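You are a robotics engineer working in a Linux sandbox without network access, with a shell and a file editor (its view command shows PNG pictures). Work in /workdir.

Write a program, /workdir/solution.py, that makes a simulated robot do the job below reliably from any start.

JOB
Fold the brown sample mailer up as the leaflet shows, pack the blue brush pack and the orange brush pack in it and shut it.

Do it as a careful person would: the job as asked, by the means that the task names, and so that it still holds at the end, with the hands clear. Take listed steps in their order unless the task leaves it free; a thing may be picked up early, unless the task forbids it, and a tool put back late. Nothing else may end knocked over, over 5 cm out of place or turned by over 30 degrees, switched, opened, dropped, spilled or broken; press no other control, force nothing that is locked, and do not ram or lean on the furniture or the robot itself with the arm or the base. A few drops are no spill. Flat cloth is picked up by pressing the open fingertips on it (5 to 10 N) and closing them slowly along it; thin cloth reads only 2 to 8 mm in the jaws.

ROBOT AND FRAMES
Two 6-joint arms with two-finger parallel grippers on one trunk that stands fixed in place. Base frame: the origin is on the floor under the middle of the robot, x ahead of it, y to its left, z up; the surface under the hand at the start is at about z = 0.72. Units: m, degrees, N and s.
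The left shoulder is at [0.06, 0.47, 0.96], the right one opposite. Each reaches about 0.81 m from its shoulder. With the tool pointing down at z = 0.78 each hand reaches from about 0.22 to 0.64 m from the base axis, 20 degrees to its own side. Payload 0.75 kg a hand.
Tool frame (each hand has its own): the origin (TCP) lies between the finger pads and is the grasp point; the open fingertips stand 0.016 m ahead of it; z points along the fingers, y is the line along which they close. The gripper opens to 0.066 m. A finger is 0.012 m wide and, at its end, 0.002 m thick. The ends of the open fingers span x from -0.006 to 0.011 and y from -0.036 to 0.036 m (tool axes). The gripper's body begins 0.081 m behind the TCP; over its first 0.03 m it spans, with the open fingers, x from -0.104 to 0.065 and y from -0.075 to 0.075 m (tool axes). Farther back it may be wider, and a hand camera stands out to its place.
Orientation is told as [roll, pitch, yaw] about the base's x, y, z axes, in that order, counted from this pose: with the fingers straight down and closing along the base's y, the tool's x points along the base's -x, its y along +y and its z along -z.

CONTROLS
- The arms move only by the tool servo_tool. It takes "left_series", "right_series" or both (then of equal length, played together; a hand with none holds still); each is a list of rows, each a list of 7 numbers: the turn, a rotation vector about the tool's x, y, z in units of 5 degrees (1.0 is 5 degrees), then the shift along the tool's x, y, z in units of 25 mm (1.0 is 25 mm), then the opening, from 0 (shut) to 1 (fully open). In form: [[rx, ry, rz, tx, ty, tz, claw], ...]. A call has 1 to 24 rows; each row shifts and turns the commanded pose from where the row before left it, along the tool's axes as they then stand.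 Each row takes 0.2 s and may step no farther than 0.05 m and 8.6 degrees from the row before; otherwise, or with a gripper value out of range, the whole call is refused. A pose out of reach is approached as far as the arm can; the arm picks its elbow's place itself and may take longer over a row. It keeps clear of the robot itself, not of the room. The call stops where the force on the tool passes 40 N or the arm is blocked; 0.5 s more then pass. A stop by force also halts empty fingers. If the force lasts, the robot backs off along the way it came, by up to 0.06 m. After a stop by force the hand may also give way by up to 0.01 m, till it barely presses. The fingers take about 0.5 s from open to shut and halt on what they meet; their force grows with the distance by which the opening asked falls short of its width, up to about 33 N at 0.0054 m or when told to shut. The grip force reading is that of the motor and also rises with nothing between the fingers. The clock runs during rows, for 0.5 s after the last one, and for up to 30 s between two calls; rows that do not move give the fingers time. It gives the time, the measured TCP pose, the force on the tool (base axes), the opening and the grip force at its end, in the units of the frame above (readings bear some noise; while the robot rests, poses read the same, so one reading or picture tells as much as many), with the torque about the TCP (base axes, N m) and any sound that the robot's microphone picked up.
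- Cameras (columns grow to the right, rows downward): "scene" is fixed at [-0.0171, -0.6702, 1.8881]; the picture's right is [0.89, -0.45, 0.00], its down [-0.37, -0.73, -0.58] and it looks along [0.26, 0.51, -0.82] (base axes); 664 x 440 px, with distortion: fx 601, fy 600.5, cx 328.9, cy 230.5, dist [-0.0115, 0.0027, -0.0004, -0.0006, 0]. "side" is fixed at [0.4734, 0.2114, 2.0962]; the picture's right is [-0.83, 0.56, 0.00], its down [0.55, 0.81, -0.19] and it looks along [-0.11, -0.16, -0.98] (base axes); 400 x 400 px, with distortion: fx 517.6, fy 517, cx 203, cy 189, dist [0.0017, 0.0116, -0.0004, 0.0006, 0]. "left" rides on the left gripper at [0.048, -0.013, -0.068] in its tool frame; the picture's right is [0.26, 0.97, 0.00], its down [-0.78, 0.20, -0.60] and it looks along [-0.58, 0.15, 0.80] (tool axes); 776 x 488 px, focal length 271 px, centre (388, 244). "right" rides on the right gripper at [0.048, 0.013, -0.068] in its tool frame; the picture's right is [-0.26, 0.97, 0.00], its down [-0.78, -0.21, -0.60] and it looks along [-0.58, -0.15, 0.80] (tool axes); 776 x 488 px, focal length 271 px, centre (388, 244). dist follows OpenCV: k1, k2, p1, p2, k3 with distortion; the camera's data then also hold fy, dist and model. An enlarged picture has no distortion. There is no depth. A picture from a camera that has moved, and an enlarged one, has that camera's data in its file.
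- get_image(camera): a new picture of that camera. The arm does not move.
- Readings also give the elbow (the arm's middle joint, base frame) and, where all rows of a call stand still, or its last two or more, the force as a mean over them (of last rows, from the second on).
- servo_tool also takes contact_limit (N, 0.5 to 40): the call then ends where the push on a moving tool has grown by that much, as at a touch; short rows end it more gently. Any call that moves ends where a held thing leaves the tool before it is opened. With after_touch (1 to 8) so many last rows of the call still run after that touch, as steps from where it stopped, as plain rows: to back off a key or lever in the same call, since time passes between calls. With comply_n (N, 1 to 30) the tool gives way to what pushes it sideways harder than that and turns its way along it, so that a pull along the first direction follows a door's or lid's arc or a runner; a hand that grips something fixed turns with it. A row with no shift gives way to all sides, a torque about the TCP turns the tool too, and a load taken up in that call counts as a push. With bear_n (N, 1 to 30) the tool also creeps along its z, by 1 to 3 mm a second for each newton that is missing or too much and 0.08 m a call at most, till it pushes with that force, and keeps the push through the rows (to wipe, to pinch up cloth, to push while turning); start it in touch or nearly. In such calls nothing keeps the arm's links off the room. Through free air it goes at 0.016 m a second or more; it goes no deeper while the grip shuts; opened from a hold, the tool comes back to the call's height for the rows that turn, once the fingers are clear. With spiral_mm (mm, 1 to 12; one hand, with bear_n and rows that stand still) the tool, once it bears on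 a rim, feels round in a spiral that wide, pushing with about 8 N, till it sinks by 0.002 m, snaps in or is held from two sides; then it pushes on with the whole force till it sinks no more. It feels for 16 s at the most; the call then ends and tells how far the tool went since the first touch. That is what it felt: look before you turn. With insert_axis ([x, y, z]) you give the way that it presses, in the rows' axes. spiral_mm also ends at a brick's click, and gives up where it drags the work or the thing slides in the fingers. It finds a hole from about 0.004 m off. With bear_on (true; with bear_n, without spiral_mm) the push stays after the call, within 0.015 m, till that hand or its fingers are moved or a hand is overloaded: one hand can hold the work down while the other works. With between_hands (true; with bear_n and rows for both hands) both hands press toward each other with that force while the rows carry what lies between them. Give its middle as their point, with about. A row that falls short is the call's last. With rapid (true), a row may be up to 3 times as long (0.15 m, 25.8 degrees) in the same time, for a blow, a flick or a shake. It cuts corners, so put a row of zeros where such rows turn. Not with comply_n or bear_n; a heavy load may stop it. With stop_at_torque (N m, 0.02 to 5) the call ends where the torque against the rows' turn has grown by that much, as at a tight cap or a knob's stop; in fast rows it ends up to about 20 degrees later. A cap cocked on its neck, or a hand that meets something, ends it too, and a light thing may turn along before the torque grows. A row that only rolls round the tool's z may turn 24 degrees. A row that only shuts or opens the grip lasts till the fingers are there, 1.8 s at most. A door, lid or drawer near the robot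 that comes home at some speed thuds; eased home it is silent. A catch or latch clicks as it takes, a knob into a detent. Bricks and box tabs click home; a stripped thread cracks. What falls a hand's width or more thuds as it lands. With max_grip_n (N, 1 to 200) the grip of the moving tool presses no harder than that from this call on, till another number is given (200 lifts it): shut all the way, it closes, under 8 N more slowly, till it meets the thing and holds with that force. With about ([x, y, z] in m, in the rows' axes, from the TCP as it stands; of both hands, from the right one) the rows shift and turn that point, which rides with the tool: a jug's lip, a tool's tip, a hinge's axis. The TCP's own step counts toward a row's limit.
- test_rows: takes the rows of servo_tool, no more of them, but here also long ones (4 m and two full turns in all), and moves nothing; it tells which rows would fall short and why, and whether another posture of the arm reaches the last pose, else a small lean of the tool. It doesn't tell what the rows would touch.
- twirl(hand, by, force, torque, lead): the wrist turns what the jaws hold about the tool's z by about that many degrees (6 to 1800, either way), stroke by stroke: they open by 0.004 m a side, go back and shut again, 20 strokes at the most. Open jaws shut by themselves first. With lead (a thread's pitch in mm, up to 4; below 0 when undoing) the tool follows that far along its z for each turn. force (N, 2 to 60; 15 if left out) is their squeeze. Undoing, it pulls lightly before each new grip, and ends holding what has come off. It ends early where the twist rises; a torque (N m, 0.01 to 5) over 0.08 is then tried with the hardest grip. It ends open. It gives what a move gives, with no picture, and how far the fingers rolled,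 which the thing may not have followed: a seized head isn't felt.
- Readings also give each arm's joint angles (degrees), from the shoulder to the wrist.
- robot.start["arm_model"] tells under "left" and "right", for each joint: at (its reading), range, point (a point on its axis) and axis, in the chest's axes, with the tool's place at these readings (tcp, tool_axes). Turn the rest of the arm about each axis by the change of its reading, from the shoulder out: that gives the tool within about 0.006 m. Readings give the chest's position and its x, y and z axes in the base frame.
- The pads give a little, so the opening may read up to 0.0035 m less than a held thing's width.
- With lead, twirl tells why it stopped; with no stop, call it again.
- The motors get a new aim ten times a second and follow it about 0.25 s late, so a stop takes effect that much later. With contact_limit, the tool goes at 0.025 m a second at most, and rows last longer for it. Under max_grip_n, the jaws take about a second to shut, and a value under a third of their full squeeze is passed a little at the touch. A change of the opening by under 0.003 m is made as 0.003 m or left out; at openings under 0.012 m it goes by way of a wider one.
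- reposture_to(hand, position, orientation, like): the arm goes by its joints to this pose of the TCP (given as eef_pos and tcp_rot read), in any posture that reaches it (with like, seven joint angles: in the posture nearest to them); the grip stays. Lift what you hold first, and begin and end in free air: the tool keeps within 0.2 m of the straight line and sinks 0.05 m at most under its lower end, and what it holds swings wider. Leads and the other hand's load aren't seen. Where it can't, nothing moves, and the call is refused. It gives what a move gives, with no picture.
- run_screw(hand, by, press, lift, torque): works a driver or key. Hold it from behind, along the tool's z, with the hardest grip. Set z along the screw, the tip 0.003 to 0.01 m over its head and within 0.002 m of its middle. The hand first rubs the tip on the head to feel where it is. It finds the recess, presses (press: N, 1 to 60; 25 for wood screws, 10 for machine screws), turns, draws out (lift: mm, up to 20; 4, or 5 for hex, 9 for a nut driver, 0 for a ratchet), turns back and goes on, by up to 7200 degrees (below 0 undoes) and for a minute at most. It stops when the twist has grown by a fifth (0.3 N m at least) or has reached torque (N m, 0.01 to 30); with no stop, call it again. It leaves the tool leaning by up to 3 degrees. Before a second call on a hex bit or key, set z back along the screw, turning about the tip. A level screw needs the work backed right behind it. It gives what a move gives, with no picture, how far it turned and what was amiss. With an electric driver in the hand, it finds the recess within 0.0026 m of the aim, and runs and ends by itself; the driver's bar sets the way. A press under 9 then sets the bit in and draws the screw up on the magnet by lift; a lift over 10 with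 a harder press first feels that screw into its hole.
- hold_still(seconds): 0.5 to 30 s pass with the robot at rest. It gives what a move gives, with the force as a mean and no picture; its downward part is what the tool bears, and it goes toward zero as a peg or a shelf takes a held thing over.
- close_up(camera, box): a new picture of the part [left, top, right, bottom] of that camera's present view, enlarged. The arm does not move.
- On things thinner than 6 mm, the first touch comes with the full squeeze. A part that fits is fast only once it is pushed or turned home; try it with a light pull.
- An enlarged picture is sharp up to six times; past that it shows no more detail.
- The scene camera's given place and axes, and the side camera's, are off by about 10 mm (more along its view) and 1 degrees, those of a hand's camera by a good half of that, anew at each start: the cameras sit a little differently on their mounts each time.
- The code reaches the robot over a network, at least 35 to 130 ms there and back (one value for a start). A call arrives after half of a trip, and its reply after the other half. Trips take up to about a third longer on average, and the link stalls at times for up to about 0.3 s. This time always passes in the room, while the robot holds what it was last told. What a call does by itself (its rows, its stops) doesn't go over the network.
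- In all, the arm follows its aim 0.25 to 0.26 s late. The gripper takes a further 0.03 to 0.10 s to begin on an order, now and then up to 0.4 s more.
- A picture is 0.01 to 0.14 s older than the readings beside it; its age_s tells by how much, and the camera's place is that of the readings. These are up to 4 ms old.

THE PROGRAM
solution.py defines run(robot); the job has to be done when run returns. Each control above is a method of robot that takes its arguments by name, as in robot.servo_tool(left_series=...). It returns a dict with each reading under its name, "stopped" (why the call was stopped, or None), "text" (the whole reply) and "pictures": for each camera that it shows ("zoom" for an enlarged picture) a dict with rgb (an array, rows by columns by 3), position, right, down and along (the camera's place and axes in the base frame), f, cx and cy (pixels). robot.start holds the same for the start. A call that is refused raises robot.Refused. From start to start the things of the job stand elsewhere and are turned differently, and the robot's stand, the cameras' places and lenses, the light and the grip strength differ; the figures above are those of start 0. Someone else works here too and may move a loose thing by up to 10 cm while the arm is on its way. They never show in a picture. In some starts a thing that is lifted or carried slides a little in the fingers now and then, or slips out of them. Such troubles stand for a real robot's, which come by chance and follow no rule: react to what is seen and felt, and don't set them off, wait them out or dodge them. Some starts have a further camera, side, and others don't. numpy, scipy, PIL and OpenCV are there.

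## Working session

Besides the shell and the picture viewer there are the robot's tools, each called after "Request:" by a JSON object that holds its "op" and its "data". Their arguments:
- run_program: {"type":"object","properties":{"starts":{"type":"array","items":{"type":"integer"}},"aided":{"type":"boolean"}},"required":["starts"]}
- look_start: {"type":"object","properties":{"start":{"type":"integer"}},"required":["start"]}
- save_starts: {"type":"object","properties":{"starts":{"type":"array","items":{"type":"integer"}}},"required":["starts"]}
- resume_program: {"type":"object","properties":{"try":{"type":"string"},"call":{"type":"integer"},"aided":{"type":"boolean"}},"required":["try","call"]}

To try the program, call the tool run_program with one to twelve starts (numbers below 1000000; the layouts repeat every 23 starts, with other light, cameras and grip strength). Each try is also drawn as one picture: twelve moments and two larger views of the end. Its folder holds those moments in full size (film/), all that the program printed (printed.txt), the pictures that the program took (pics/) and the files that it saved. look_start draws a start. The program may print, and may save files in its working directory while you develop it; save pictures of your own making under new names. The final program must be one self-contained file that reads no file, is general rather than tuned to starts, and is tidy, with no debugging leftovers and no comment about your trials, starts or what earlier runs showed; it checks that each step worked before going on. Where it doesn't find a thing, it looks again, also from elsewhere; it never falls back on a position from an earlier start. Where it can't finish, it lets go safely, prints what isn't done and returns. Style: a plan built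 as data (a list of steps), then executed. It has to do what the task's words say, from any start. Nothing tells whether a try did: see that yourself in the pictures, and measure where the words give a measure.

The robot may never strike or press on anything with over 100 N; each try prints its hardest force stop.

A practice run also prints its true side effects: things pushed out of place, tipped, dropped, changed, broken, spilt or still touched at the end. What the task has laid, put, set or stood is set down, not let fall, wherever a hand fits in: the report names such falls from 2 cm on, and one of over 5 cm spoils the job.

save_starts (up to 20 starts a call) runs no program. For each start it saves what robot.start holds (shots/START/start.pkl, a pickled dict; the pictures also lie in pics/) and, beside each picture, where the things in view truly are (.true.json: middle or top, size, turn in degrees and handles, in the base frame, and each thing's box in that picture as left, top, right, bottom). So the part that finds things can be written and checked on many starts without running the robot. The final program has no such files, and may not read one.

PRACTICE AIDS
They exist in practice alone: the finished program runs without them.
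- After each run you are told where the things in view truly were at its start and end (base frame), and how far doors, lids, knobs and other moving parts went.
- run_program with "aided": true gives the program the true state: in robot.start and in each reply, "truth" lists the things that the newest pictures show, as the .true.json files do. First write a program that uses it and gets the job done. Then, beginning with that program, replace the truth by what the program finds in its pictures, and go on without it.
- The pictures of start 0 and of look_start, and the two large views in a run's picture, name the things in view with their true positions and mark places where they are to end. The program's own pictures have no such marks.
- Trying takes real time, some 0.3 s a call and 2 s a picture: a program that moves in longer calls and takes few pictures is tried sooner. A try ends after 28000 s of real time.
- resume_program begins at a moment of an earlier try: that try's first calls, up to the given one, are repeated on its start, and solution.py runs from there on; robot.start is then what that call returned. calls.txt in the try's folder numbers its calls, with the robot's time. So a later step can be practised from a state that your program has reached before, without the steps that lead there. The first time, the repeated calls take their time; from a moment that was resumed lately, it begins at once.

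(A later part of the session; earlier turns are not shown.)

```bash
    b.note('pinched',h,az=90,el=10); carry(b,h,route(),1); b.bear(h,6); b.c=b.c+b.M[:,0]*(b.finger(h,(1,0,0))[0]+50.2)/1000
    way=steer(b,h,[at(*v) for v in ((-2,0,3),(-2,0,50),(-4,0,56,6),(-19,0,66,6),(-19,0,66),(-19,0,40),(-19,10,26),(-19,26,21),(-19,44,11))],holding=True)
    b.move(h,way[:2]); b.bear(h,0); b.move(h,way[2:5],step=0.006); b.press(h,(0,0,-10),1)
    b.move(h,way[5:],step=0.006,ang=3,max_grip_n=28); b.note('over',h,az=90,el=10); b.wait(4)
    b.move(h,way[:4:-1]); b.note('off',h); leave(b,h,110); b.ang['front']=80; look(b,h,'front',views=2)
def pin(b,h):
    """pin the blank to the table by its right flap"""
    approach(b,h,(*b.tip((20,-203,9),(0.2,-0.55,0.8),(0,1,0)),np.array([50,40,90,0,60,0])),90); b.settle(h,0.002)
    b.move(h,[b.here(h,(0,0,-4))],step=0.003); b.press(h,(0,0,-12))
def lift_ear(b,h):
    """lever a back ear off the table, as a handle for the back wall"""
    lever(b,h,(80,90),(0,1),48,44); leave(b,h,100); b.ang['bearL']=24; look(b,h,'bearL')
def flipped(h,w):
    """a waypoint with the joint angles of the flipped wrist"""
    q=ik(h,*w[:2],True)
    if q is None: raise Short('out of reach for the %s arm'%h)
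    return *w,q
def raise_back(b,h):
    """take the lifted ear and swing the back wall up by it"""
    out=(1,0,0); fork=lambda a,d,z,up,w=66:b.on('bearL',{'bearL':a},(97,90+d,z),(sin(15),cos(15)*cos(up),cos(15)*sin(up)),out,w,(0,0,-1))
    approach(b,h,flipped(h,fork(15,68,-9,28)),90); b.settle(h); b.note('before',h)
    b.move(h,[fork(18,36,-6,26),fork(32,34,-3,14),fork(46,30,-1.5,0),fork(46,16,-1.5,0),fork(46,16,-1.5,0,14)],step=0.006)
    b.jaws(h,0,28); b.note('ear gripped',h); b.bear(h,2)
    roll=lambda th:b.on('bearL',{'back':th,'bearL':np.interp(th,[0,45,85],[46,33,0])},(97,106,0),(sin(15),cos(15),0),out)
    if b.arm[h].width>1.2: b.move(h,[roll(th) for th in np.linspace(0,104,15)[1:]]); b.note('roll',h); b.wait(2); b.move(h,[roll(th) for th in (90,80,70,60)]); b.ang.update(back=52,bearL=12)
    b.bear(h,0); b.jaws(h,40); b.note('rest',h); leave(b,h,60,40); look(b,h,'back','bearL')
def press_back(b,h):
    """take the back wall by its edge and press it far over, so that it springs back to upright"""
    out=(1,0,0); under=(0,0,-1); deep=lambda th,y=81,w=0:b.on('back',{'back':th},(105,y,0),(sin(25),cos(25),0),out,w); start=b.ang['back']
    approach(b,h,flipped(h,deep(start,150,44)),40); b.move(h,[deep(start,81,44)]); b.jaws(h,0,28); b.note('wall gripped',h)
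    if not 1<b.arm[h].width<7: raise Short('the back wall is not in the jaws')
    b.bear(h,2); b.move(h,[deep(th) for th in np.linspace(start,120,9)[1:]]); b.note('roll',h,az=90,el=30)
    def push(th,r,u):
        lag=u*(th-112); n=np.array([-sin(lag),0,-cos(lag)]); along=np.array([cos(lag),0,-sin(lag)])
        return b.on('back',{'back':th},(51.5+r,81,-1.35),along*sin(25+5*u)+np.array([0,cos(25),0])+n*0.15*u,along,3+u*47,under)
    b.move(h,[push(122,54,0.5),push(124,54,1)],step=0.003); b.note('open',h,az=90,el=5)
    b.move(h,[push(130,53,1),push(136,51,1),push(141,50,1)],step=0.004); b.note('push',h)
    b.press(h,b.M@[-4,0,-17]); b.note('pressed',h,az=90,el=5); b.wait(5); b.bear(h,0)
    back=lambda th:b.on('back',{'back':th},(98,81,-1.35),(sin(25),cos(25),-0.1),out,50,under)
    b.arm[h].claw=55; b.move(h,[(*w[:2],55) for w in (push(126,48,1),back(112),back(100),back(88),back(75))]); b.note('off',h)
    leave(b,h,90,80); b.ang.update(back=82,bearL=0,bearR=-4); look(b,h,'back','lid','front',views=2)
def front_grip(b,h,angle,width):
    """a station for holding the front wall near its end"""
    s=SIDE[h]; leans=[(t,m) for t in range(4,37,8) for m in (s,-s)]; a=max(angle,84)
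    ways=[b.tip(point('front',{'front':angle},(-95.5-0.45*max(t-20,0),s*(56-0.25*max(t-20,0)),0)),(-cos(t)*cos(a),s*sin(t),cos(t)*sin(a)),(0,m,0),width) for t,m in leans]
    return np.array([w[0] for w in ways]),np.array([w[1] for w in ways]),width,{'front':0},(),np.array([((t-20)/10)**2+4*(m!=s) for t,m in leans])
def tipped(b,p,R):
    """what poses become when the mailer is tipped up about its back edge"""
    edge=b.c+b.M@[0.0515,0,0]; turn=ex(b.M[:,1]*18*RAD)
    return edge+(p-edge)@turn.T,turn@R
def reaches(b,h,stations,pose):
    """whether one of the stations' poses serves at all of them with the mailer at this place"""
    return np.min([room(b,h,*carried(b,station,[pose])[0][:2])[1] for station in stations],axis=0).max()>4
def both_reach(b):
    """a test of whether either hand can hold the front wall with the mailer at a place"""
    grips={h:[front_grip(b,h,74,30),front_grip(b,h,88,0)] for h in HANDS}
    return lambda pose:all(reaches(b,h,[*grip,tipped(b,*grip[1][:2])],pose) for h,grip in grips.items())
def take_front(b,h,route=()):
    """hold the mailer by its front wall, clear of where it and the lid's flaps will go"""
    grip=front_grip(b,h,88,0); end=route[-1] if route else pose_of(b)
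    later=[(*grip[:3],{'front':0,'lid':6,'tuck':112 if b.ang['tuck']<50 else 70},(),0)] if len(b.latched)==2 else carried(b,grip,route[2::3])+carried(b,tipped(b,*grip[:2]),[end])
    way=steer(b,h,[front_grip(b,h,b.ang['front'],30),grip]+later,rigid=True)
    approach(b,h,way[0],60,30); b.jaws(h,0); b.note('front gripped',h)
    if not 1<b.arm[h].width<7: raise Short('the front wall is not in the jaws')
    b.bear(h,2); b.move(h,way[1:2]); b.ang['front']=88; b.holder=h
def take_side(b,h):
    """hold the mailer by a finished side wall, leaning away from the lid"""
    s=SIDE[h]; body=np.array([-sin(30),0,cos(30)]); at=lambda width,back=0:leaned(b,np.array([-14,s*(90+width/2),46])+body*back,body,np.array([0,s,0]),width,dict.fromkeys(chain(h)+[k+'ear'+h[0].upper() for k in 'fb'],0),most=16,step=4)
    way=steer(b,h,[at(30,45),at(30),at(10)],rigid=True)
    approach(b,h,way[0],30,20); b.move(h,way[1:2]); b.jaws(h,0,20); b.note('side gripped',h,az=200)
    if not 5<b.arm[h].width<17: raise Short('the side wall is not in the jaws')
def bear_down(b,h):
    """press the held mailer on the table"""
    b.bear(h,10); b.move(h,[b.here(h)])
def holding_hand(b): return b.holder if b.holder in HANDS else 'right'
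def let_go(b):
    """end the hold on the mailer"""
    h=holding_hand(b); b.bear(h,0)
    if b.holder=='pin': leave(b,h,90)
    else: b.move(h,[b.here(h,width=30)]); leave(b,h,80,65 if b.holder=='side' else 40)
    if b.holder in HANDS and not b.latched: b.ang['front']=84
    home(b,h); b.holder=None
def hold_by(b,holder):
    """change over to this way of holding the mailer: by a hand on the front wall, pinned flat, by the right side, or not at all"""
    if b.holder and (b.holder!=holder or holder!='pin' and b.arm[holding_hand(b)].width<0.8): let_go(b)
    if b.holder==holder: return
    h=holder if holder in HANDS else 'right'
    if holder=='pin': pin(b,h); b.holder=holder; return
    home(b,OTHER[h]); look(b,h,'front'); (take_side if holder=='side' else take_front)(b,h); b.holder=holder; bear_down(b,h); look(b,OTHER[h],'back')
def bring_near(b,h):
    """carry the mailer to where both hands reach its ears"""
    route=find_place(b,outline(b.ang),(0.345,0.12,0),(0.03,0.03,8),0.14,both_reach(b)); take_front(b,h,route); carry(b,h,route); bear_down(b,h); look(b,OTHER[h],'back','bearR')
def turn_ear(b,h,wall):
    """push an ear in with the fingertips, far past square, and let it come back"""
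    s=SIDE[h]; e=1 if wall=='back' else -1; panel=wall[0]+'ear'+h[0].upper(); start=b.ang[panel]
    def at(a,gap=0,rise=0):
        A={wall:np.interp(a,[0,50,95,150],[b.ang[wall],88,88,73 if wall=='back' else 88]),panel:a,'sway':(-10,0,9)}
        return poke(b,point(panel,A,(e*74,s*np.interp(a,[60,110],[120,129]),-4.5-gap))+UPWARD*rise,A,[panel])
    way=steer(b,h,[poke(b,np.array([e*80,s*158,48]),{},[panel]),at(start,12,4)]+[at(a) for a in np.linspace(start,157+4*min(b.attempt,2),9)]+[at(a) for a in (130,105,86)]+[at(86,14,4),poke(b,np.array([e*15,s*140,55]),{panel:86},[panel])])
    approach(b,h,way[0],60); b.note('start',h)
    b.move(h,way[1:11],step=0.012,ang=6); b.note('ear in',h,az=90*s,el=50,half=0.17); b.wait(4)
    b.move(h,way[11:],step=0.02,ang=7); leave(b,h,55); b.note('ear done',h); b.ang[panel]=91; look(b,h,panel,wall)
def chain(h): return [k+h[0].upper() for k in ('outer','top','inner')]
def on_flap(h,r,*angles,X=6): return point(chain(h)[2],dict(zip(chain(h),angles)),(X,SIDE[h]*r,-1.35))
def flap_finger(b,h,which,P,up,width):
    """a station for the upper (1) or lower (-1) finger of a hand that comes from the side"""
    s=SIDE[h]; return leaned(b,np.array(P,float),np.array([0,s*cos(up),sin(up)]),which*np.array([0,-s*sin(up),cos(up)]),width,dict.fromkeys(chain(h),0),most=32)
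def raise_wall(b,h):
    """tip the mailer with the holding hand, get a finger under the side flap and lift the outer wall"""
    s=SIDE[h]; g=OTHER[h]; finger=lambda *v:flap_finger(b,h,-1,*v); level=b.arm[g].goal
    enter=[finger((-24,s*y,z),45,66) for y,z in ((241,13),(208,11))]
    rise=[finger(on_flap(h,r,*A),up,66) for r,A,up in ((172,(12,1,1),42),(168,(30,2,1),38),(170,(50,3,2),32),(174,(72,4,3),28),(180,(90,9,6),26))]
    way=steer(b,h,enter+rise+[finger((6,s*y,z),up,66) for y,z,up in ((150,68,26),(215,60,30),(240,75,34))])
    b.bear(g,0); b.move(g,[(*tipped(b,*level),0)]); approach(b,h,way[0],50,10); b.note('before',h)
    b.move(h,way[1:2],step=0.008); b.note('in',h); b.bear(g,10); b.move(g,[(*level,0)])
    b.move(h,way[2:7],step=0.008); b.note('up',h); b.wait(2); b.move(h,way[7:],step=0.016); leave(b,h,70); b.note('raised',h); b.ang[chain(h)[0]]=47; look(b,h,chain(h)[0])
def draw_near(b,h):
    """carry the mailer, its flap raised, to where the other hand reaches its side wall well"""
    grips=both_reach(b); last=[wall_jaws(b,OTHER[h],21,-6,8,most=20)]; P=np.vstack([outline(b.ang,0.008),block(np.linspace(-0.05,0.05,11),(-0.096,),(0,))[:,:2]])
    carry(b,h,find_place(b,P,(0.34,0.05,4),(0.02,0.04,8),0.14,lambda pose:reaches(b,OTHER[h],last,pose) and grips(pose),0.008)); bear_down(b,h); look(b,OTHER[h],'back')
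def make_room(b,h):
    """carry the mailer to where the tray is clear of its lid"""
    carry(b,h,find_place(b,outline(b.ang,0.008),(0.345,0.155,3),(0.02,0.03,6),0.14,both_reach(b),0.008)); bear_down(b,h); look(b,OTHER[h],'back','lid')
def square(b,h):
    """push the back wall upright by the lid and let it come back slowly, so that its ears lie low"""
    s=SIDE[h]; start=b.ang['back']+b.ang['lid']
    def at(a,gap=0,out=0): A={'back':min(a-b.ang['lid'],91),'lid':max(a-91,b.ang['lid'])}; return poke(b,point('lid',A,(208,s*(68+out),-3-gap)),A,['lid','tuck','wing'+h[0].upper()])
    way=steer(b,h,[at(start,22,25),at(start,14),at(90),at(99),at(90),at(80),at(80,10,25)],rigid=True)
    approach(b,h,way[0],40,20); b.move(h,way[1:4],step=0.012); b.note('pushed',h,az=90,el=10); b.wait(1)
    b.move(h,way[4:6],step=0.005); b.move(h,way[6:]); leave(b,h,40,20); b.ang['back']=84; look(b,h,'back')
def wall_jaws(b,h,low,lean,width,outer=90,most=36):
    """a station with the outer fingertip on the outer wall and the jaws across the rolled wall"""
    s=SIDE[h]; n=h[0].upper(); P=point('outer'+n,{'outer'+n:outer},(4,s*(92+low),-1.35+min(0,lean)*0.2)); lean+=90-outer
    return leaned(b,P,np.array([0,s*sin(lean),cos(lean)]),np.array([0,s*cos(lean),-sin(lean)]),width,dict.fromkeys(chain(h)+['fear'+n,'bear'+n],0),most=most,step=4,pivot=20)
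def wring(b,h):
    """pinch the double wall and lean the hand inward, which shears the inner wall down till its tab clicks"""
    s=SIDE[h]; g=OTHER[h]; b.jaws(h,12); a=b.arm[h]; p,R=a.goal; level=b.arm[g].goal; y=R[:,1]*np.sign(R[:,1]@b.M[:,1]*s); pivot=p+(y*4-R[:,2]*14)/1000; foot=b.c+b.M[:,1]*s*0.095
    def about(at,t,p,R): turn=ex(b.M[:,0]*s*t*RAD); return at+turn@(p-at),turn@R
    for t in (12,18,20):
        leant=about(pivot,t,p-y*(30*sin(max(t-6,0)))/2000,R); options=[about(foot,-tip,*leant) for tip in range(t+1)]
        tip=int(np.argmax(room_near(b,h,*map(np.array,zip(*options)),a.qg)[1][:t+1]>3)); b.jaws(h,0,18)
        if tip: b.bear(g,0)
        b.move(h,[(*options[tip],0)],step=0.004,ang=3,other=tip and [(*about(foot,-tip,*level),0)]); b.fine('wrung %d'%tip,h); b.jaws(h,a.width+6); b.fine('eased',h)
        if tip: b.bear(g,10); b.move(h,[(p,R,a.claw)],other=[(*level,0)])
        if 'click' in b.heard: break
        b.move(h,[(p,R,16)])
    b.move(h,[(p,R,32)])
def roll_wall(b,h):
    """roll the wall top and the inner wall over the ears, between the jaws"""
    s=SIDE[h]; X=4; finger=lambda *v:flap_finger(b,h,*v); on=lambda *v:on_flap(h,*v,X=X); jaws=lambda *v:wall_jaws(b,h,*v)
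    if b.ang['back']<84.5 or b.attempt or not b.latched: square(b,h)
    def pinch(bend,d,low,outer=90,slack=0):
        top=min(90,0.8*bend); y,z=(on(163+d,90,top,bend-top)-[0,s*94.6,low])[1:]; return jaws(low,np.degrees(np.arctan2(z,-s*y)),np.hypot(y,z)+slack,outer)
    outer,top,inner=[b.ang[k] for k in chain(h)]; fresh=top+inner<60
    if fresh:
        enter=[finger(-1,(X,s*250,35),36,32),finger(1,(X,s*205,58),36,32)]+[finger(1,on(192,*A),up,w) for A,up,w in (((48,3,2),32,36),((70,6,4),27,42),((88,12,8),22,46))]
        enter+=[pinch(*w) for w in ((45,30,52),(68,31,50),(90,32,44))]
    else: enter=[pinch(105,34,41,a,slack) for a,slack in ((outer-12,26),(outer,16),(72,8))]
    way=steer(b,h,enter+[pinch(*w) for w in ((105,34,41),(120,37,37),(135,41,31),(148,46,26))]+[jaws(21,-6,w) for w in (28,20,14,8)]); b.heard=''
    approach(b,h,way[0],*((70,10) if fresh else (30,40))); b.note('before',h)
    for part in (way[1:-8],way[-8:-3],way[-3:]): b.move(h,part,step=0.008,max_grip_n=200); b.fine('roll',h)
    wring(b,h); leave(b,h,50,50); b.note('side done',h,az=200)
    b.ang.update(zip(chain(h),(90,82,98) if 'click' in b.heard else (52,38,70))); look(b,h,*chain(h))
def latched(b,h):
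    """whether a side wall was seen to stand rolled in"""
    outer,top,inner=[b.ang[k] for k in chain(h)]
    if outer>80 and top+inner>155: b.latched.add(h); b.ang.update(zip(chain(h),(90,82,98)))
    return h in b.latched
Load=namedtuple('Load','corners way_back')
def boxed(b,name):
    """the corners of a pack as last seen (mm, mailer frame)"""
    return (pack_corners(b.packs[name])-b.c)@b.M*1000
def packed(b,name):
    """whether a pack was seen to lie inside, clear of where the wings and the tuck flap go"""
    if name not in b.packs: return False
    P=boxed(b,name); slack=3*b.attempt
    return (abs(P)<[58,90,58]).all() and abs(P[:,1].mean())<7+slack and P[:,0].min()>-44-slack
def pack_way(b,h,pack,X,lean):
    """the waypoints that take a pack to its place, with the hand leaning away from the lid"""
    inside=over_floor(b,pack); M=upright(pack.axes); wide=2*pack.half[0]; sides=(0,12,-12,24,-24) if inside else (0,12,-12)
    ways=[(M@ex([0,0,end*np.pi]),attitude(np.array([0,-sin(t),cos(t)]),np.array([0,m,0.])),ex([0,side*RAD,0]),ex([-tilt*RAD,0,0])@ex([0,-lean*RAD,0]),np.array([0,y,pack.half[2]-11]),((t-30)/18)**2+(side/7)**2+(tilt/5)**2+(y/50)**2)
          for end in (0,1) for t in range(6,55,8) for m in (1,-1) for side in sides for tilt in (0,6,12,16) for y in (-42,-20)]
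    E,R,S,T,grip,dislike=map(np.array,zip(*ways)); turn=lambda R,P:np.einsum('nij,nj->ni',R,P); low=abs(T[:,2])@pack.half
    pick=lambda rise,width:(pack.centre+turn(E,grip+UPWARD*(rise+abs(S[:,2,:1])*wide/4)-S@R@[4,0,16])/1000,E@S@R,width,{},(),dislike*(rise==0))
    put=lambda X,Y,rise:(b.c+(turn(T,grip-R@[4,0,16])+[X,Y,4+rise]+UPWARD*low[:,None])@b.M.T/1000,b.M@T@R,wide+6,{},(),0)
    if inside: stations=[pick(0,wide+10),pick(8,wide),put(X,0,0)]
    else:
        aside=put(-20,-250,75); lifted=pick(50 if (pack.centre-b.c)@b.M[:,1]<-0.15 else 95,wide)
        stations=[pick(0,wide+20),lifted,(aside[0],*lifted[1:]),aside,put(X-20,0,85),put(X-4,0,55),put(X,0,0)]
    return steer(b,h,stations[::-1],rigid=True,turn=180)[::-1]
def pack_in(b,h,name,X,lean):
    """pick a pack up, wherever it lies, and set it down in the mailer"""
    a=b.arm[h]; look(b,h,'back','lid'); pack=locate_pack(b,h,name,b.packs[name].centre if name in b.packs else b.tray); wide=2*pack.half[0]
    if packed(b,name): return
    way=pack_way(b,h,pack,X,lean); inside=over_floor(b,pack); hover(b,h,way[0],90 if inside else 60)
    b.want(name); worth,near=fit_pack(b,[snap(b,h)],name,pack); b.found(name,near,worth); turn=upright(near.axes)@upright(pack.axes).T; del b.packs[name]
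    if worth<0.3 or np.linalg.norm((near.centre-pack.centre)[:2])>0.012 or turn[0,0]<cos(10): raise Short('the %s has been moved'%name)
    way[:2]=[(np.r_[near.centre[:2],pack.centre[2]]+turn@(p-pack.centre),turn@R,*rest) for p,R,*rest in way[:2]]
    b.move(h,way[:1],step=0.015,free=True); b.jaws(h,0,18); b.note('pack gripped',h); p,R=a.pose; corners=(pack_corners(near)-p)@R
    for i,w in enumerate(way[1:],1):
        if not wide-6<a.width<wide+6: raise Short('the %s is not in the jaws'%name)
        b.load=Load(corners,shut_jaws(way[i-1::-1]))
        if i==len(way)-2 and not inside: glance(b,h)
        b.move(h,shut_jaws([w]),step=0.008 if i==len(way)-1 else 0.02,ang=7,resume=False)
    b.note('pack down',h,az=-90,el=10); b.load=None; b.send({h:[(a.qc,width) for width in wide+np.array([-3,1,5,8])]})
    b.move(h,[b.here(h,(0,0,25)),b.here(h,(-10,0,90))]); b.note('pack in',h,az=180,el=70); look(b,h); locate_pack(b,h,name,b.c)
def at_back(b,name):
    """whether a pack was seen to leave room for another in front of it"""
    return name in b.packs and boxed(b,name)[:,0].min()>8-3*b.attempt
def push_back(b,h,name):
    """push a pack against the back wall with two fingertips"""
    if name not in b.packs or b.attempt: locate_pack(b,h,name,b.c)
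    if at_back(b,name): return
    P=boxed(b,name); face=max(P[:,0].min(),-14); del b.packs[name]; home(b,OTHER[h])
    at=lambda X,z:leaned(b,np.array([X,P[:,1].mean()+22,z]),np.array([-sin(12),0,cos(12)]),np.array([0,1.,0]),44,{},most=20,step=4)
    way=steer(b,h,[at(face-12,72),at(face-11,40),at(face-10,13)]+[at(X,13) for X in np.linspace(face-6,7,3)]+[at(0,20),at(-8,75)],turn=20)
    approach(b,h,way[0],40); b.move(h,way[1:6],step=0.006); b.note('pushed',h,az=90,el=20); b.move(h,way[6:]); leave(b,h,30); look(b,h); locate_pack(b,h,name,b.c)
def beside(b,h,panel,A,P,width,finger,leans,best,pushed=()):
    """a station for a hand that comes from the side with its jaws across a panel of the lid"""
    s=SIDE[h]; options=[(t,m) for t in leans for m in (1,-1)]; turn=panel_frames(A)[0][NAMES.index(panel)]
    ways=[b.tip(P,turn@(sin(t),s*cos(t),0),turn@(m*cos(t),-m*s*sin(t),0),width,None if finger is None else turn@(0,0,finger)) for t,m in options]
    return np.array([w[0] for w in ways]),np.array([w[1] for w in ways]),width,A,pushed,np.array([((t-best)/20)**2 for t,m in options])
def fold_tuck(b,h):
    """take the tuck flap by its edge and bend it over"""
    s=SIDE[h]; back,lid,start=[b.ang[k] for k in ('back','lid','tuck')]
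    def at(a,width=0,Y=60):
        A={'back':back,'tuck':a,'lid':lid+np.interp(a-start,[0,30],[0,4])}; station=beside(b,h,'tuck',A,point('tuck',A,(242,s*Y,0)),width,None,range(-16,49,8),8)
        return (*station[:3],{**A,'tuck':a+180},(),station[5])
    way=steer(b,h,[at(start,36,100),at(start,36)]+[at(a) for a in np.linspace(start,112,7)[1:]]+[at(66),at(66,30),at(66,30,100)],rigid=True)
    approach(b,h,way[0],30,20); b.move(h,way[1:2]); b.jaws(h,0,30); b.note('flap gripped',h,az=200)
    b.move(h,way[2:8],step=0.008,ang=6); b.note('flap folded',h,az=200); b.wait(3); b.move(h,way[8:],ang=6); leave(b,h,30,20); b.note('flap done',h); b.ang['tuck']=63; look(b,h,'tuck','lid')
def fold_wing(b,h):
    """push a wing in with one finger and squeeze it against the lid with the other behind"""
    s=SIDE[h]; name='wing'+h[0].upper(); back,lid,start=[b.ang[k] for k in ('back','lid',name)]
    def at(a,width=66,gap=0,out=0,give=0):
        A={'back':back,name:a,'lid':lid+give}; return beside(b,h,'lid',A,point(name,A,(172,s*(124+out),-2.5-gap)),width,1,range(-8,41,8),16,[name])
    push=[at(a,give=np.interp(a-start,[0,20,70,110],[0,6,6,0])*(start<60)) for a in np.linspace(start,128,7)]
    way=steer(b,h,[at(start,gap=16,out=30),at(start,gap=14)]+push+[at(160,15.5-1.5*b.attempt),at(120),at(90),at(90,gap=25)],rigid=True)
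    approach(b,h,way[0],30,20); b.move(h,way[1:9]); b.note('wing in',h,az=90*s,el=60); b.move(h,way[9:10],step=0.005,max_grip_n=200); b.note('wing over',h,az=90*s,el=60); b.wait(5)
    b.move(h,way[10:],step=0.015); leave(b,h,30,40); b.note('wing done',h); b.ang[name]=93; look(b,h,name,'lid')
def shut_lid(b,h):
    """take the lid and its flap between the fingers, bring them down with the flap inside the front wall, and press them home"""
    s=SIDE[h]; look(b,h,'lid','tuck'); lid,flap=b.ang['lid']+b.ang['back']-90,b.ang['tuck']
    def vee(lid,flap,gap=0,width=None,roll=0):
        A={'back':b.ang['back'],'lid':lid+90-b.ang['back'],'tuck':flap}; rear,front=point('lid',A,(182.1,s*45,-1.35)),point('tuck',A,(246.1,s*45,-1.35))
        across=ex([0,roll*RAD,0])@unit(rear-front); up=np.cross(across,[0,1.,0])
        return leaned(b,rear+up*gap,unit(up+[0,s,0]),across,width or np.linalg.norm(rear-front),A,['lid','tuck'],scale=30)
    fold=[vee(a,np.interp(a,[lid,max(44,lid+1)],[flap,114])) for a in np.linspace(lid,66,8)]
    way=steer(b,h,[vee(lid,flap,25,66),vee(lid,flap,3,66)]+fold+[vee(68,100,0,50,10),vee(76,96,0,66,25),vee(84,92,0,66,36),vee(90,90,0,66,45)])
    approach(b,h,way[0],30,20); b.move(h,way[1:3]); b.note('vee',h,az=90*s,el=5)
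    for i,k in ((3,6),(6,8),(8,10),(10,12),(12,14)): b.move(h,way[i:k],step=0.007,max_grip_n=200); b.note('shut%d'%k,h,az=-90*s,el=5)
    b.press(h,(0,0,-6),2); b.note('pressed',h); b.wait(5); leave(b,h,60); b.note('shut',h,az=200); b.ang.update(lid=90,tuck=90); look(b,h,'lid','tuck',views=2); b.note('later',h)
def back_off(b):
    """set a held pack back, open both hands and lift them clear"""
    for a in b.arm.values(): a.goal=a.pose; a.qg=a.q.copy(); a.cmd=a.rp,a.rR; a.qc=a.q.copy(); a.bear=np.zeros(3)
    acts=[lambda:b.move('right',b.load.way_back,step=0.015,ang=7,resume=False)] if b.load and b.arm['right'].width>10 else []
    for h in sorted(HANDS,key=lambda h:h==holding_hand(b)):
        acts+=[lambda h=h:b.jaws(h,min(66,b.arm[h].width+24)),lambda h=h:b.move(h,[b.here(h,back=40)]),lambda h=h:b.move(h,[b.here(h,(0,0,60))]),lambda h=h:home(b,h)]
    for act in acts:
        try: act()
        except (Short,b.r.Refused) as why: print('  while backing off:',why)
    b.holder=b.load=None
Step=namedtuple('Step','what act args holder hinges done')
def past(**angles):
    """a check that hinges were seen beyond these angles"""
    return lambda b:all(b.ang[k]>a for k,a in angles.items())
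def ear_steps(h):
    ears={wall:wall[0]+'ear'+h[0].upper() for wall in ('back','front')}
    return [Step('turn the %s %s ear in'%(h,wall),turn_ear,(h,wall),OTHER[h],[ear],past(**{ear:84})) for wall,ear in ears.items()]
def raise_step(h): return Step('raise the %s outer wall'%h,raise_wall,(h,),OTHER[h],chain(h),past(**{chain(h)[0]:32}))
def roll_step(h): return Step('roll the %s wall in'%h,roll_wall,(h,),OTHER[h],chain(h),lambda b:latched(b,h))
def pack_step(name,X,lean): return Step('pack the '+name,pack_in,('right',name,X,lean),None,(),lambda b:packed(b,name))
PLAN=[Step('find the mailer and the tray',survey,(),None,(),lambda b:b.seen is not None),
 Step('fold the front wall up',front_wall,('left',),None,['front'],past(front=70)),
 Step('lift a back ear',lift_ear,('left',),'pin',['bearL'],past(bearL=14)),
 Step('raise the back wall',raise_back,('left',),'pin',['back','bearL'],past(back=35)),
 Step('crease the back wall',press_back,('left',),'pin',['back'],past(back=72)),
 Step('bring the mailer near',bring_near,('left',),None,(),arrived),
 *ear_steps('right'),*ear_steps('left'),raise_step('left'),roll_step('left'),raise_step('right'),
 Step('draw the mailer near',draw_near,('left',),'left',(),arrived),roll_step('right'),
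 Step('make room for packing',make_room,('left',),'left',(),arrived),
 pack_step(PACKS[0],6,24),Step('push the %s to the back'%PACKS[0],push_back,('left',PACKS[0]),None,(),lambda b:at_back(b,PACKS[0])),pack_step(PACKS[1],-14,10),
 Step('fold the tuck flap',fold_tuck,('right',),'left',['tuck'],past(tuck=50)),
 Step('fold the right wing',fold_wing,('right',),'left',['wingR'],past(wingR=86)),
 Step('fold the left wing',fold_wing,('left',),'side',['wingL'],past(wingL=86)),
 Step('shut the lid',shut_lid,('left',),None,['lid','tuck'],past(lid=82,tuck=75))]
def attempt(b,step):
    """do one step till its check is met; after a mishap, back off and look again first"""
    b.target=None
    for b.attempt in range(5):
        try:
            if b.astray:
                back_off(b)
                if b.seen is not None: look(b,HANDS[1-b.attempt%2],*step.hinges,views=2)
                b.astray=False
                if step.done(b): return True
            hold_by(b,step.holder); step.act(b,*step.args)
            if step.done(b): return True
            print('  not yet')
        except Exception as why:
            b.failed(why); print('  stopped:',why); b.astray=True
    return False
EOF
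cat > main.py <<'EOF'
def run(robot):
    """carry the plan out, step by step"""
    b=Rig(robot)
    for i,step in enumerate(PLAN):
        print(step.what)
        if not attempt(b,step):
            print('Not done:','; '.join(step.what for step in PLAN[i:])); return back_off(b)
    try: home(b,*HANDS)
    except (Short,robot.Refused): back_off(b)
    print('The mailer is packed and shut.')
EOF
python3 - <<'EOF'
from ed import *
edit('plan.py',("def room(b,h,p,R):","BODY=np.array([(x,y,-70) for x in (-30,30) for y in (-76,76)]+[(-104,y,-85) for y in (-24,24)]+[(66,y,-72) for y in (-27,27)]+[(x,y,-130) for x in (-35,35) for y in (-40,40)])/1000\ndef room(b,h,p,R):"))
edit('rem.py',("min(TO,len(STEPS))","min(TO,len(PLAN))"),("st=STEPS[i]","st=PLAN[i]"),("    except Exception as e:","        if TO>=len(PLAN): home(b,*HANDS)\n    except Exception as e:"))
edit('go.py',("'packs','steps']","'packs','steps','aids']"))
EOF
cat > off.py <<'EOF'
"""truth instead of pictures, for quick offline checks"""
def look(b,h,*wanted,views=1):
    x=b.truth(); pose,b.ang=unpack(x); set_pose(b,pose); b.seen=x
def glance(b,h): pass
def snap(b,h): return None
def true_pack(b,name):
    B=b.r.d.body(name.split()[0]); return Pack(B.xpos.copy(),B.xmat.reshape(3,3)@ex([0,0,np.pi/2]),FLAT)
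def fit_pack(b,views,name,rough): return 1,true_pack(b,name)
def locate_pack(b,h,name,near): b.packs[name]=true_pack(b,name); b.found(name,b.packs[name]); return b.packs[name]
def survey(b):
    for h in HANDS: b.swing(h,np.r_[HOME[h],0,90,45]); b.jaws(h,66)
    look(b,0); t=b.T['black sample tray']; b.tray=np.array([*t['centre'][:2],np.radians(t['yaw'])]); note_room(b)
PLAN[0]=PLAN[0]._replace(act=survey)
EOF
cat > drv.py <<'EOF'
import sys,os,traceback,time
import sim
for _f in ('lib0','kin','model','motion','plan','see','look','fit','track','packs','steps','aids'): exec(compile(open(f'/workdir/dev/{_f}.py').read(),_f,'exec'))
OFFLINE=True; EYES=os.environ.get('E'); CK=os.environ.get('CK','/tmp/ck'+'e'*bool(EYES)); EVENT=None
for _f in ['off']*(not EYES)+os.environ.get('X','').split(): exec(compile(open(f'/workdir/dev/{_f}.py').read(),_f,'exec'))
n,a,z=map(int,sys.argv[1:4]); kw=eval('dict(%s)'%(sys.argv[4] if len(sys.argv)>4 else ''))
r=sim.Robot(n,**kw); b=Rig(r); os.makedirs(CK,exist_ok=True); t0=time.time(); r.event=EVENT
if a:
    st,d=pickle.load(open(f'{CK}/{n}_{a}.pkl','rb')); r.restore(st); b.__dict__.update(d); b.seen=state_of(b)
try:
    for i in range(a,min(z,len(PLAN))):
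        b.tag=i; print('==',i,PLAN[i].what,'t=%.0f calls=%d real %.0f'%(r.d.time,r.calls,time.time()-t0),flush=True); assert attempt(b,PLAN[i]),'gave up'
        if not os.environ.get('NOSAVE'): pickle.dump((r.state(),{k:v for k,v in b.__dict__.items() if k!='r'}),open(f'{CK}/{n}_{i+1}.pkl','wb'))
except Exception: print(traceback.format_exc(limit=-4)); b.note('fail',*HANDS,az=200)
if r.frames: r.frames=r.frames[-16:]; r.sheet()
EOF
cp -r /tmp/ck /tmp/ck_old; (E=1 timeout 560 python3 drv.py 12 0 30 "mu_f=0.9,mu_c=0.7,mu_t=0.8,err=3" > /tmp/e12.txt 2>&1 &) ; W=220 timeout 500 ./f.sh 12 16 30
```

```text
== 16 pack the blue brush pack t=466 calls=224 real 0
   blue b at [27. -1. 12.] tilt 0  0.00 err [ 0.  0. -0.] yaw 0.0 true tilt 0
== 17 push the blue brush pack to the back t=466 calls=224 real 0
   steer 3 (12,-180,-180) (12,-180,-180) (12,-180,-180)
pushed l[ 6 -2 13] F[-1  0  1] w44  |m [0 0] 0 t0 L.tipp>blue:1
   blue b at [31. -1. 12.] tilt 0  0.00 err [0. 0. 0.] yaw 0.0 true tilt 0
== 18 pack the orange brush pack t=483 calls=233 real 2
   orange at [  34. -328.   13.] tilt 0  0.00 err [0. 0. 0.] yaw 0.0 true tilt 0
   steer 101 (19,-120,-86) (19,-120,-86) (22,-74,-74)
   orange at [  34. -328.   13.] tilt 0  1.00 err [0. 0. 0.] yaw 0.0 true tilt 0
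pack gripped r[  46 -368   11] F[0 0 0] w38  |m [0 0] 0 t0 R.tipp>orange:9 R.tipm>orange:9
  ! stopped: force
   Short Short force [('pack_in', 318), ('move', 97), ('send', 81)]
stopped l[12 27 98] F[ 16  34 -21] w44 r[ -7 -99  90] F[-16 -34  21] w38  |m [0 0] 0 t0 R.tipp>orange:9 R.tipm>orange:9 L.tipp>orange:14 L.rail>right.cam:48
  stopped: force
   orange at [  39. -337.   13.] tilt 0  0.00 err [0. 0. 0.] yaw 0.0 true tilt 0
   steer 30 (12,-149,-89) (12,-149,-89) (6,-74,-74)
   orange at [  39. -337.   13.] tilt 0  1.00 err [0. 0. 0.] yaw 0.0 true tilt 0
pack gripped r[  50 -377   11] F[0 0 0] w38 bearR=89 |m [0 0] 0 t0 R.tipp>orange:20 R.tipm>orange:25 L.rail>right.cam:18
pack down r[-10 -41  21] F[ 0 -2  6] w38 front=83 topR=90 |m [0 0] -0 t4 R.tipp>orange:12 R.tipm>orange:12 R.finm>front:5 R.tipp>blue:3
pack in r[-24 -42 104] F[0 0 0] w46 front=80 back=82 topL=85 innerL=94 topR=85 innerR=94 |m [-1 -3] -4 t0 R.finm>front:19 R.tipp>blue:28 R.tipp>orange:13 R.tipm>orange:13
   orange at [-7.  1. 12.] tilt 0  0.00 err [0. 0. 0.] yaw 0.0 true tilt 0
== 19 fold the tuck flap t=547 calls=264 real 15
   steer 15 (36,98,86)
front gripped l[-60  52  52] F[0 2 2] w3  |m [0 0] 0 t0 
   steer 31 (74,-88,67) (77,-99,153) (90,-106,164) (83,-104,162)
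flap gripped r[ 76 -60 190] F[ 0 -1  0] w3  |m [0 0] 0 t0 R.tipp>tuck:15 R.tipm>tuck:15
flap folded r[ 39 -60 154] F[-1 -1  2] w3 lid=5 tuck=112 |m [0 0] 0 t0 R.tipp>tuck:17 R.tipm>tuck:18
flap done r[  36 -119  209] F[0 0 0] w30 lid=3 tuck=67 |m [1 0] 0 t0 R.tipp>tuck:16 R.tipm>tuck:19
== 20 fold the right wing t=587 calls=283 real 33
   steer 2 (74,-88,72) (74,-90,92) (74,-90,85) (74,-88,72) (74,-88,72)
wing in r[ 66 -60 120] F[ 0 -3  0] w66 lid=4 wingR=128 |m [0 0] 0 t0 R.tipp>wingR:2
wing over r[ 60 -46 122] F[ 0 -4  1] w16 lid=2 tuck=65 wingR=161 |m [1 0] 0 t0 R.tipp>wingR:4 R.tipm>lid:2
wing done r[  58 -148  163] F[0 0 0] w66 front=88 lid=1 wingR=95 |m [-1  1] 1 t0 R.tipm>lid:2 R.tipp>wingR:3
== 21 fold the left wing t=608 calls=291 real 46
   steer 3 (38,180,0)
side gripped r[-14 -90  46] F[0 0 0] w9 front=83 |m [0 0] 0 t0 R.tipm>outerR:11 R.tipp>innerR:10
   steer 1 (74,88,110) (74,90,90) (74,89,98) (74,88,110) (74,88,110)
wing in l[ 65  60 121] F[0 3 1] w66 lid=3 wingL=127 topL=86 topR=89 innerR=91 |m [1 0] -0 t0 R.tipm>outerR:11 R.tipp>innerR:10 L.tipp>wingL:2 R.mount>tuck:1
wing over l[ 60  47 122] F[0 4 2] w16 back=83 lid=1 wingL=160 |m [2 0] -1 t0 L.tipp>wingL:4 R.tipm>outerR:11 R.tipp>innerR:11 L.tipm>lid:4
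wing done l[ 58 148 163] F[0 0 0] w66 wingL=95 |m [2 0] -0 t0 L.tipm>lid:2 L.tipp>wingL:3 R.tipm>outerR:11 R.tipp>innerR:11
== 22 shut the lid t=648 calls=311 real 58
   steer 16 (81,71,157) (66,61,134) (45,88,92) (38,145,78) (29,97,88)
vee l[ 55  45 156] F[0 0 1] w55 lid=3 |m [0 0] -0 t0 R.tipm>outerR:10 R.tipp>innerR:10 L.tipm>lid:0 L.tipp>tuck:0
shut6 l[  9  44 134] F[-1  1  2] w45 back=86 lid=32 tuck=99 |m [0 0] 0 t0 L.tipm>lid:1 L.tipp>tuck:2
shut8 l[ -8  43 109] F[-2  0  2] w37 back=83 lid=59 tuck=106 |m [0 0] -0 t3 L.tipp>tuck:3 L.tipm>lid:1
shut10 l[-19  44  83] F[-1  0  1] w37 lid=75 tuck=101 |m [5 0] -1 t0 L.tipm>lid:4 L.tipp>tuck:3
shut12 l[-37  44  79] F[0 0 2] w66 back=86 lid=81 tuck=92 |m [7 0] -2 t0 L.tipm>lid:3
shut14 l[-41  44  66] F[0 0 1] w66 back=88 lid=93 tuck=86 |m [7 0] -2 t0 L.tipm>lid:2
pressed l[-42  45  65] F[0 0 6] w66  |m [7 0] -2 t0 L.tipm>lid:6
shut l[-42  44 125] F[0 0 0] w66 back=89 |m [7 0] -2 t0 L.tipm>lid:9
later l[-51  43 125] F[0 0 0] w66  |m [0 0] 0 t0 
```

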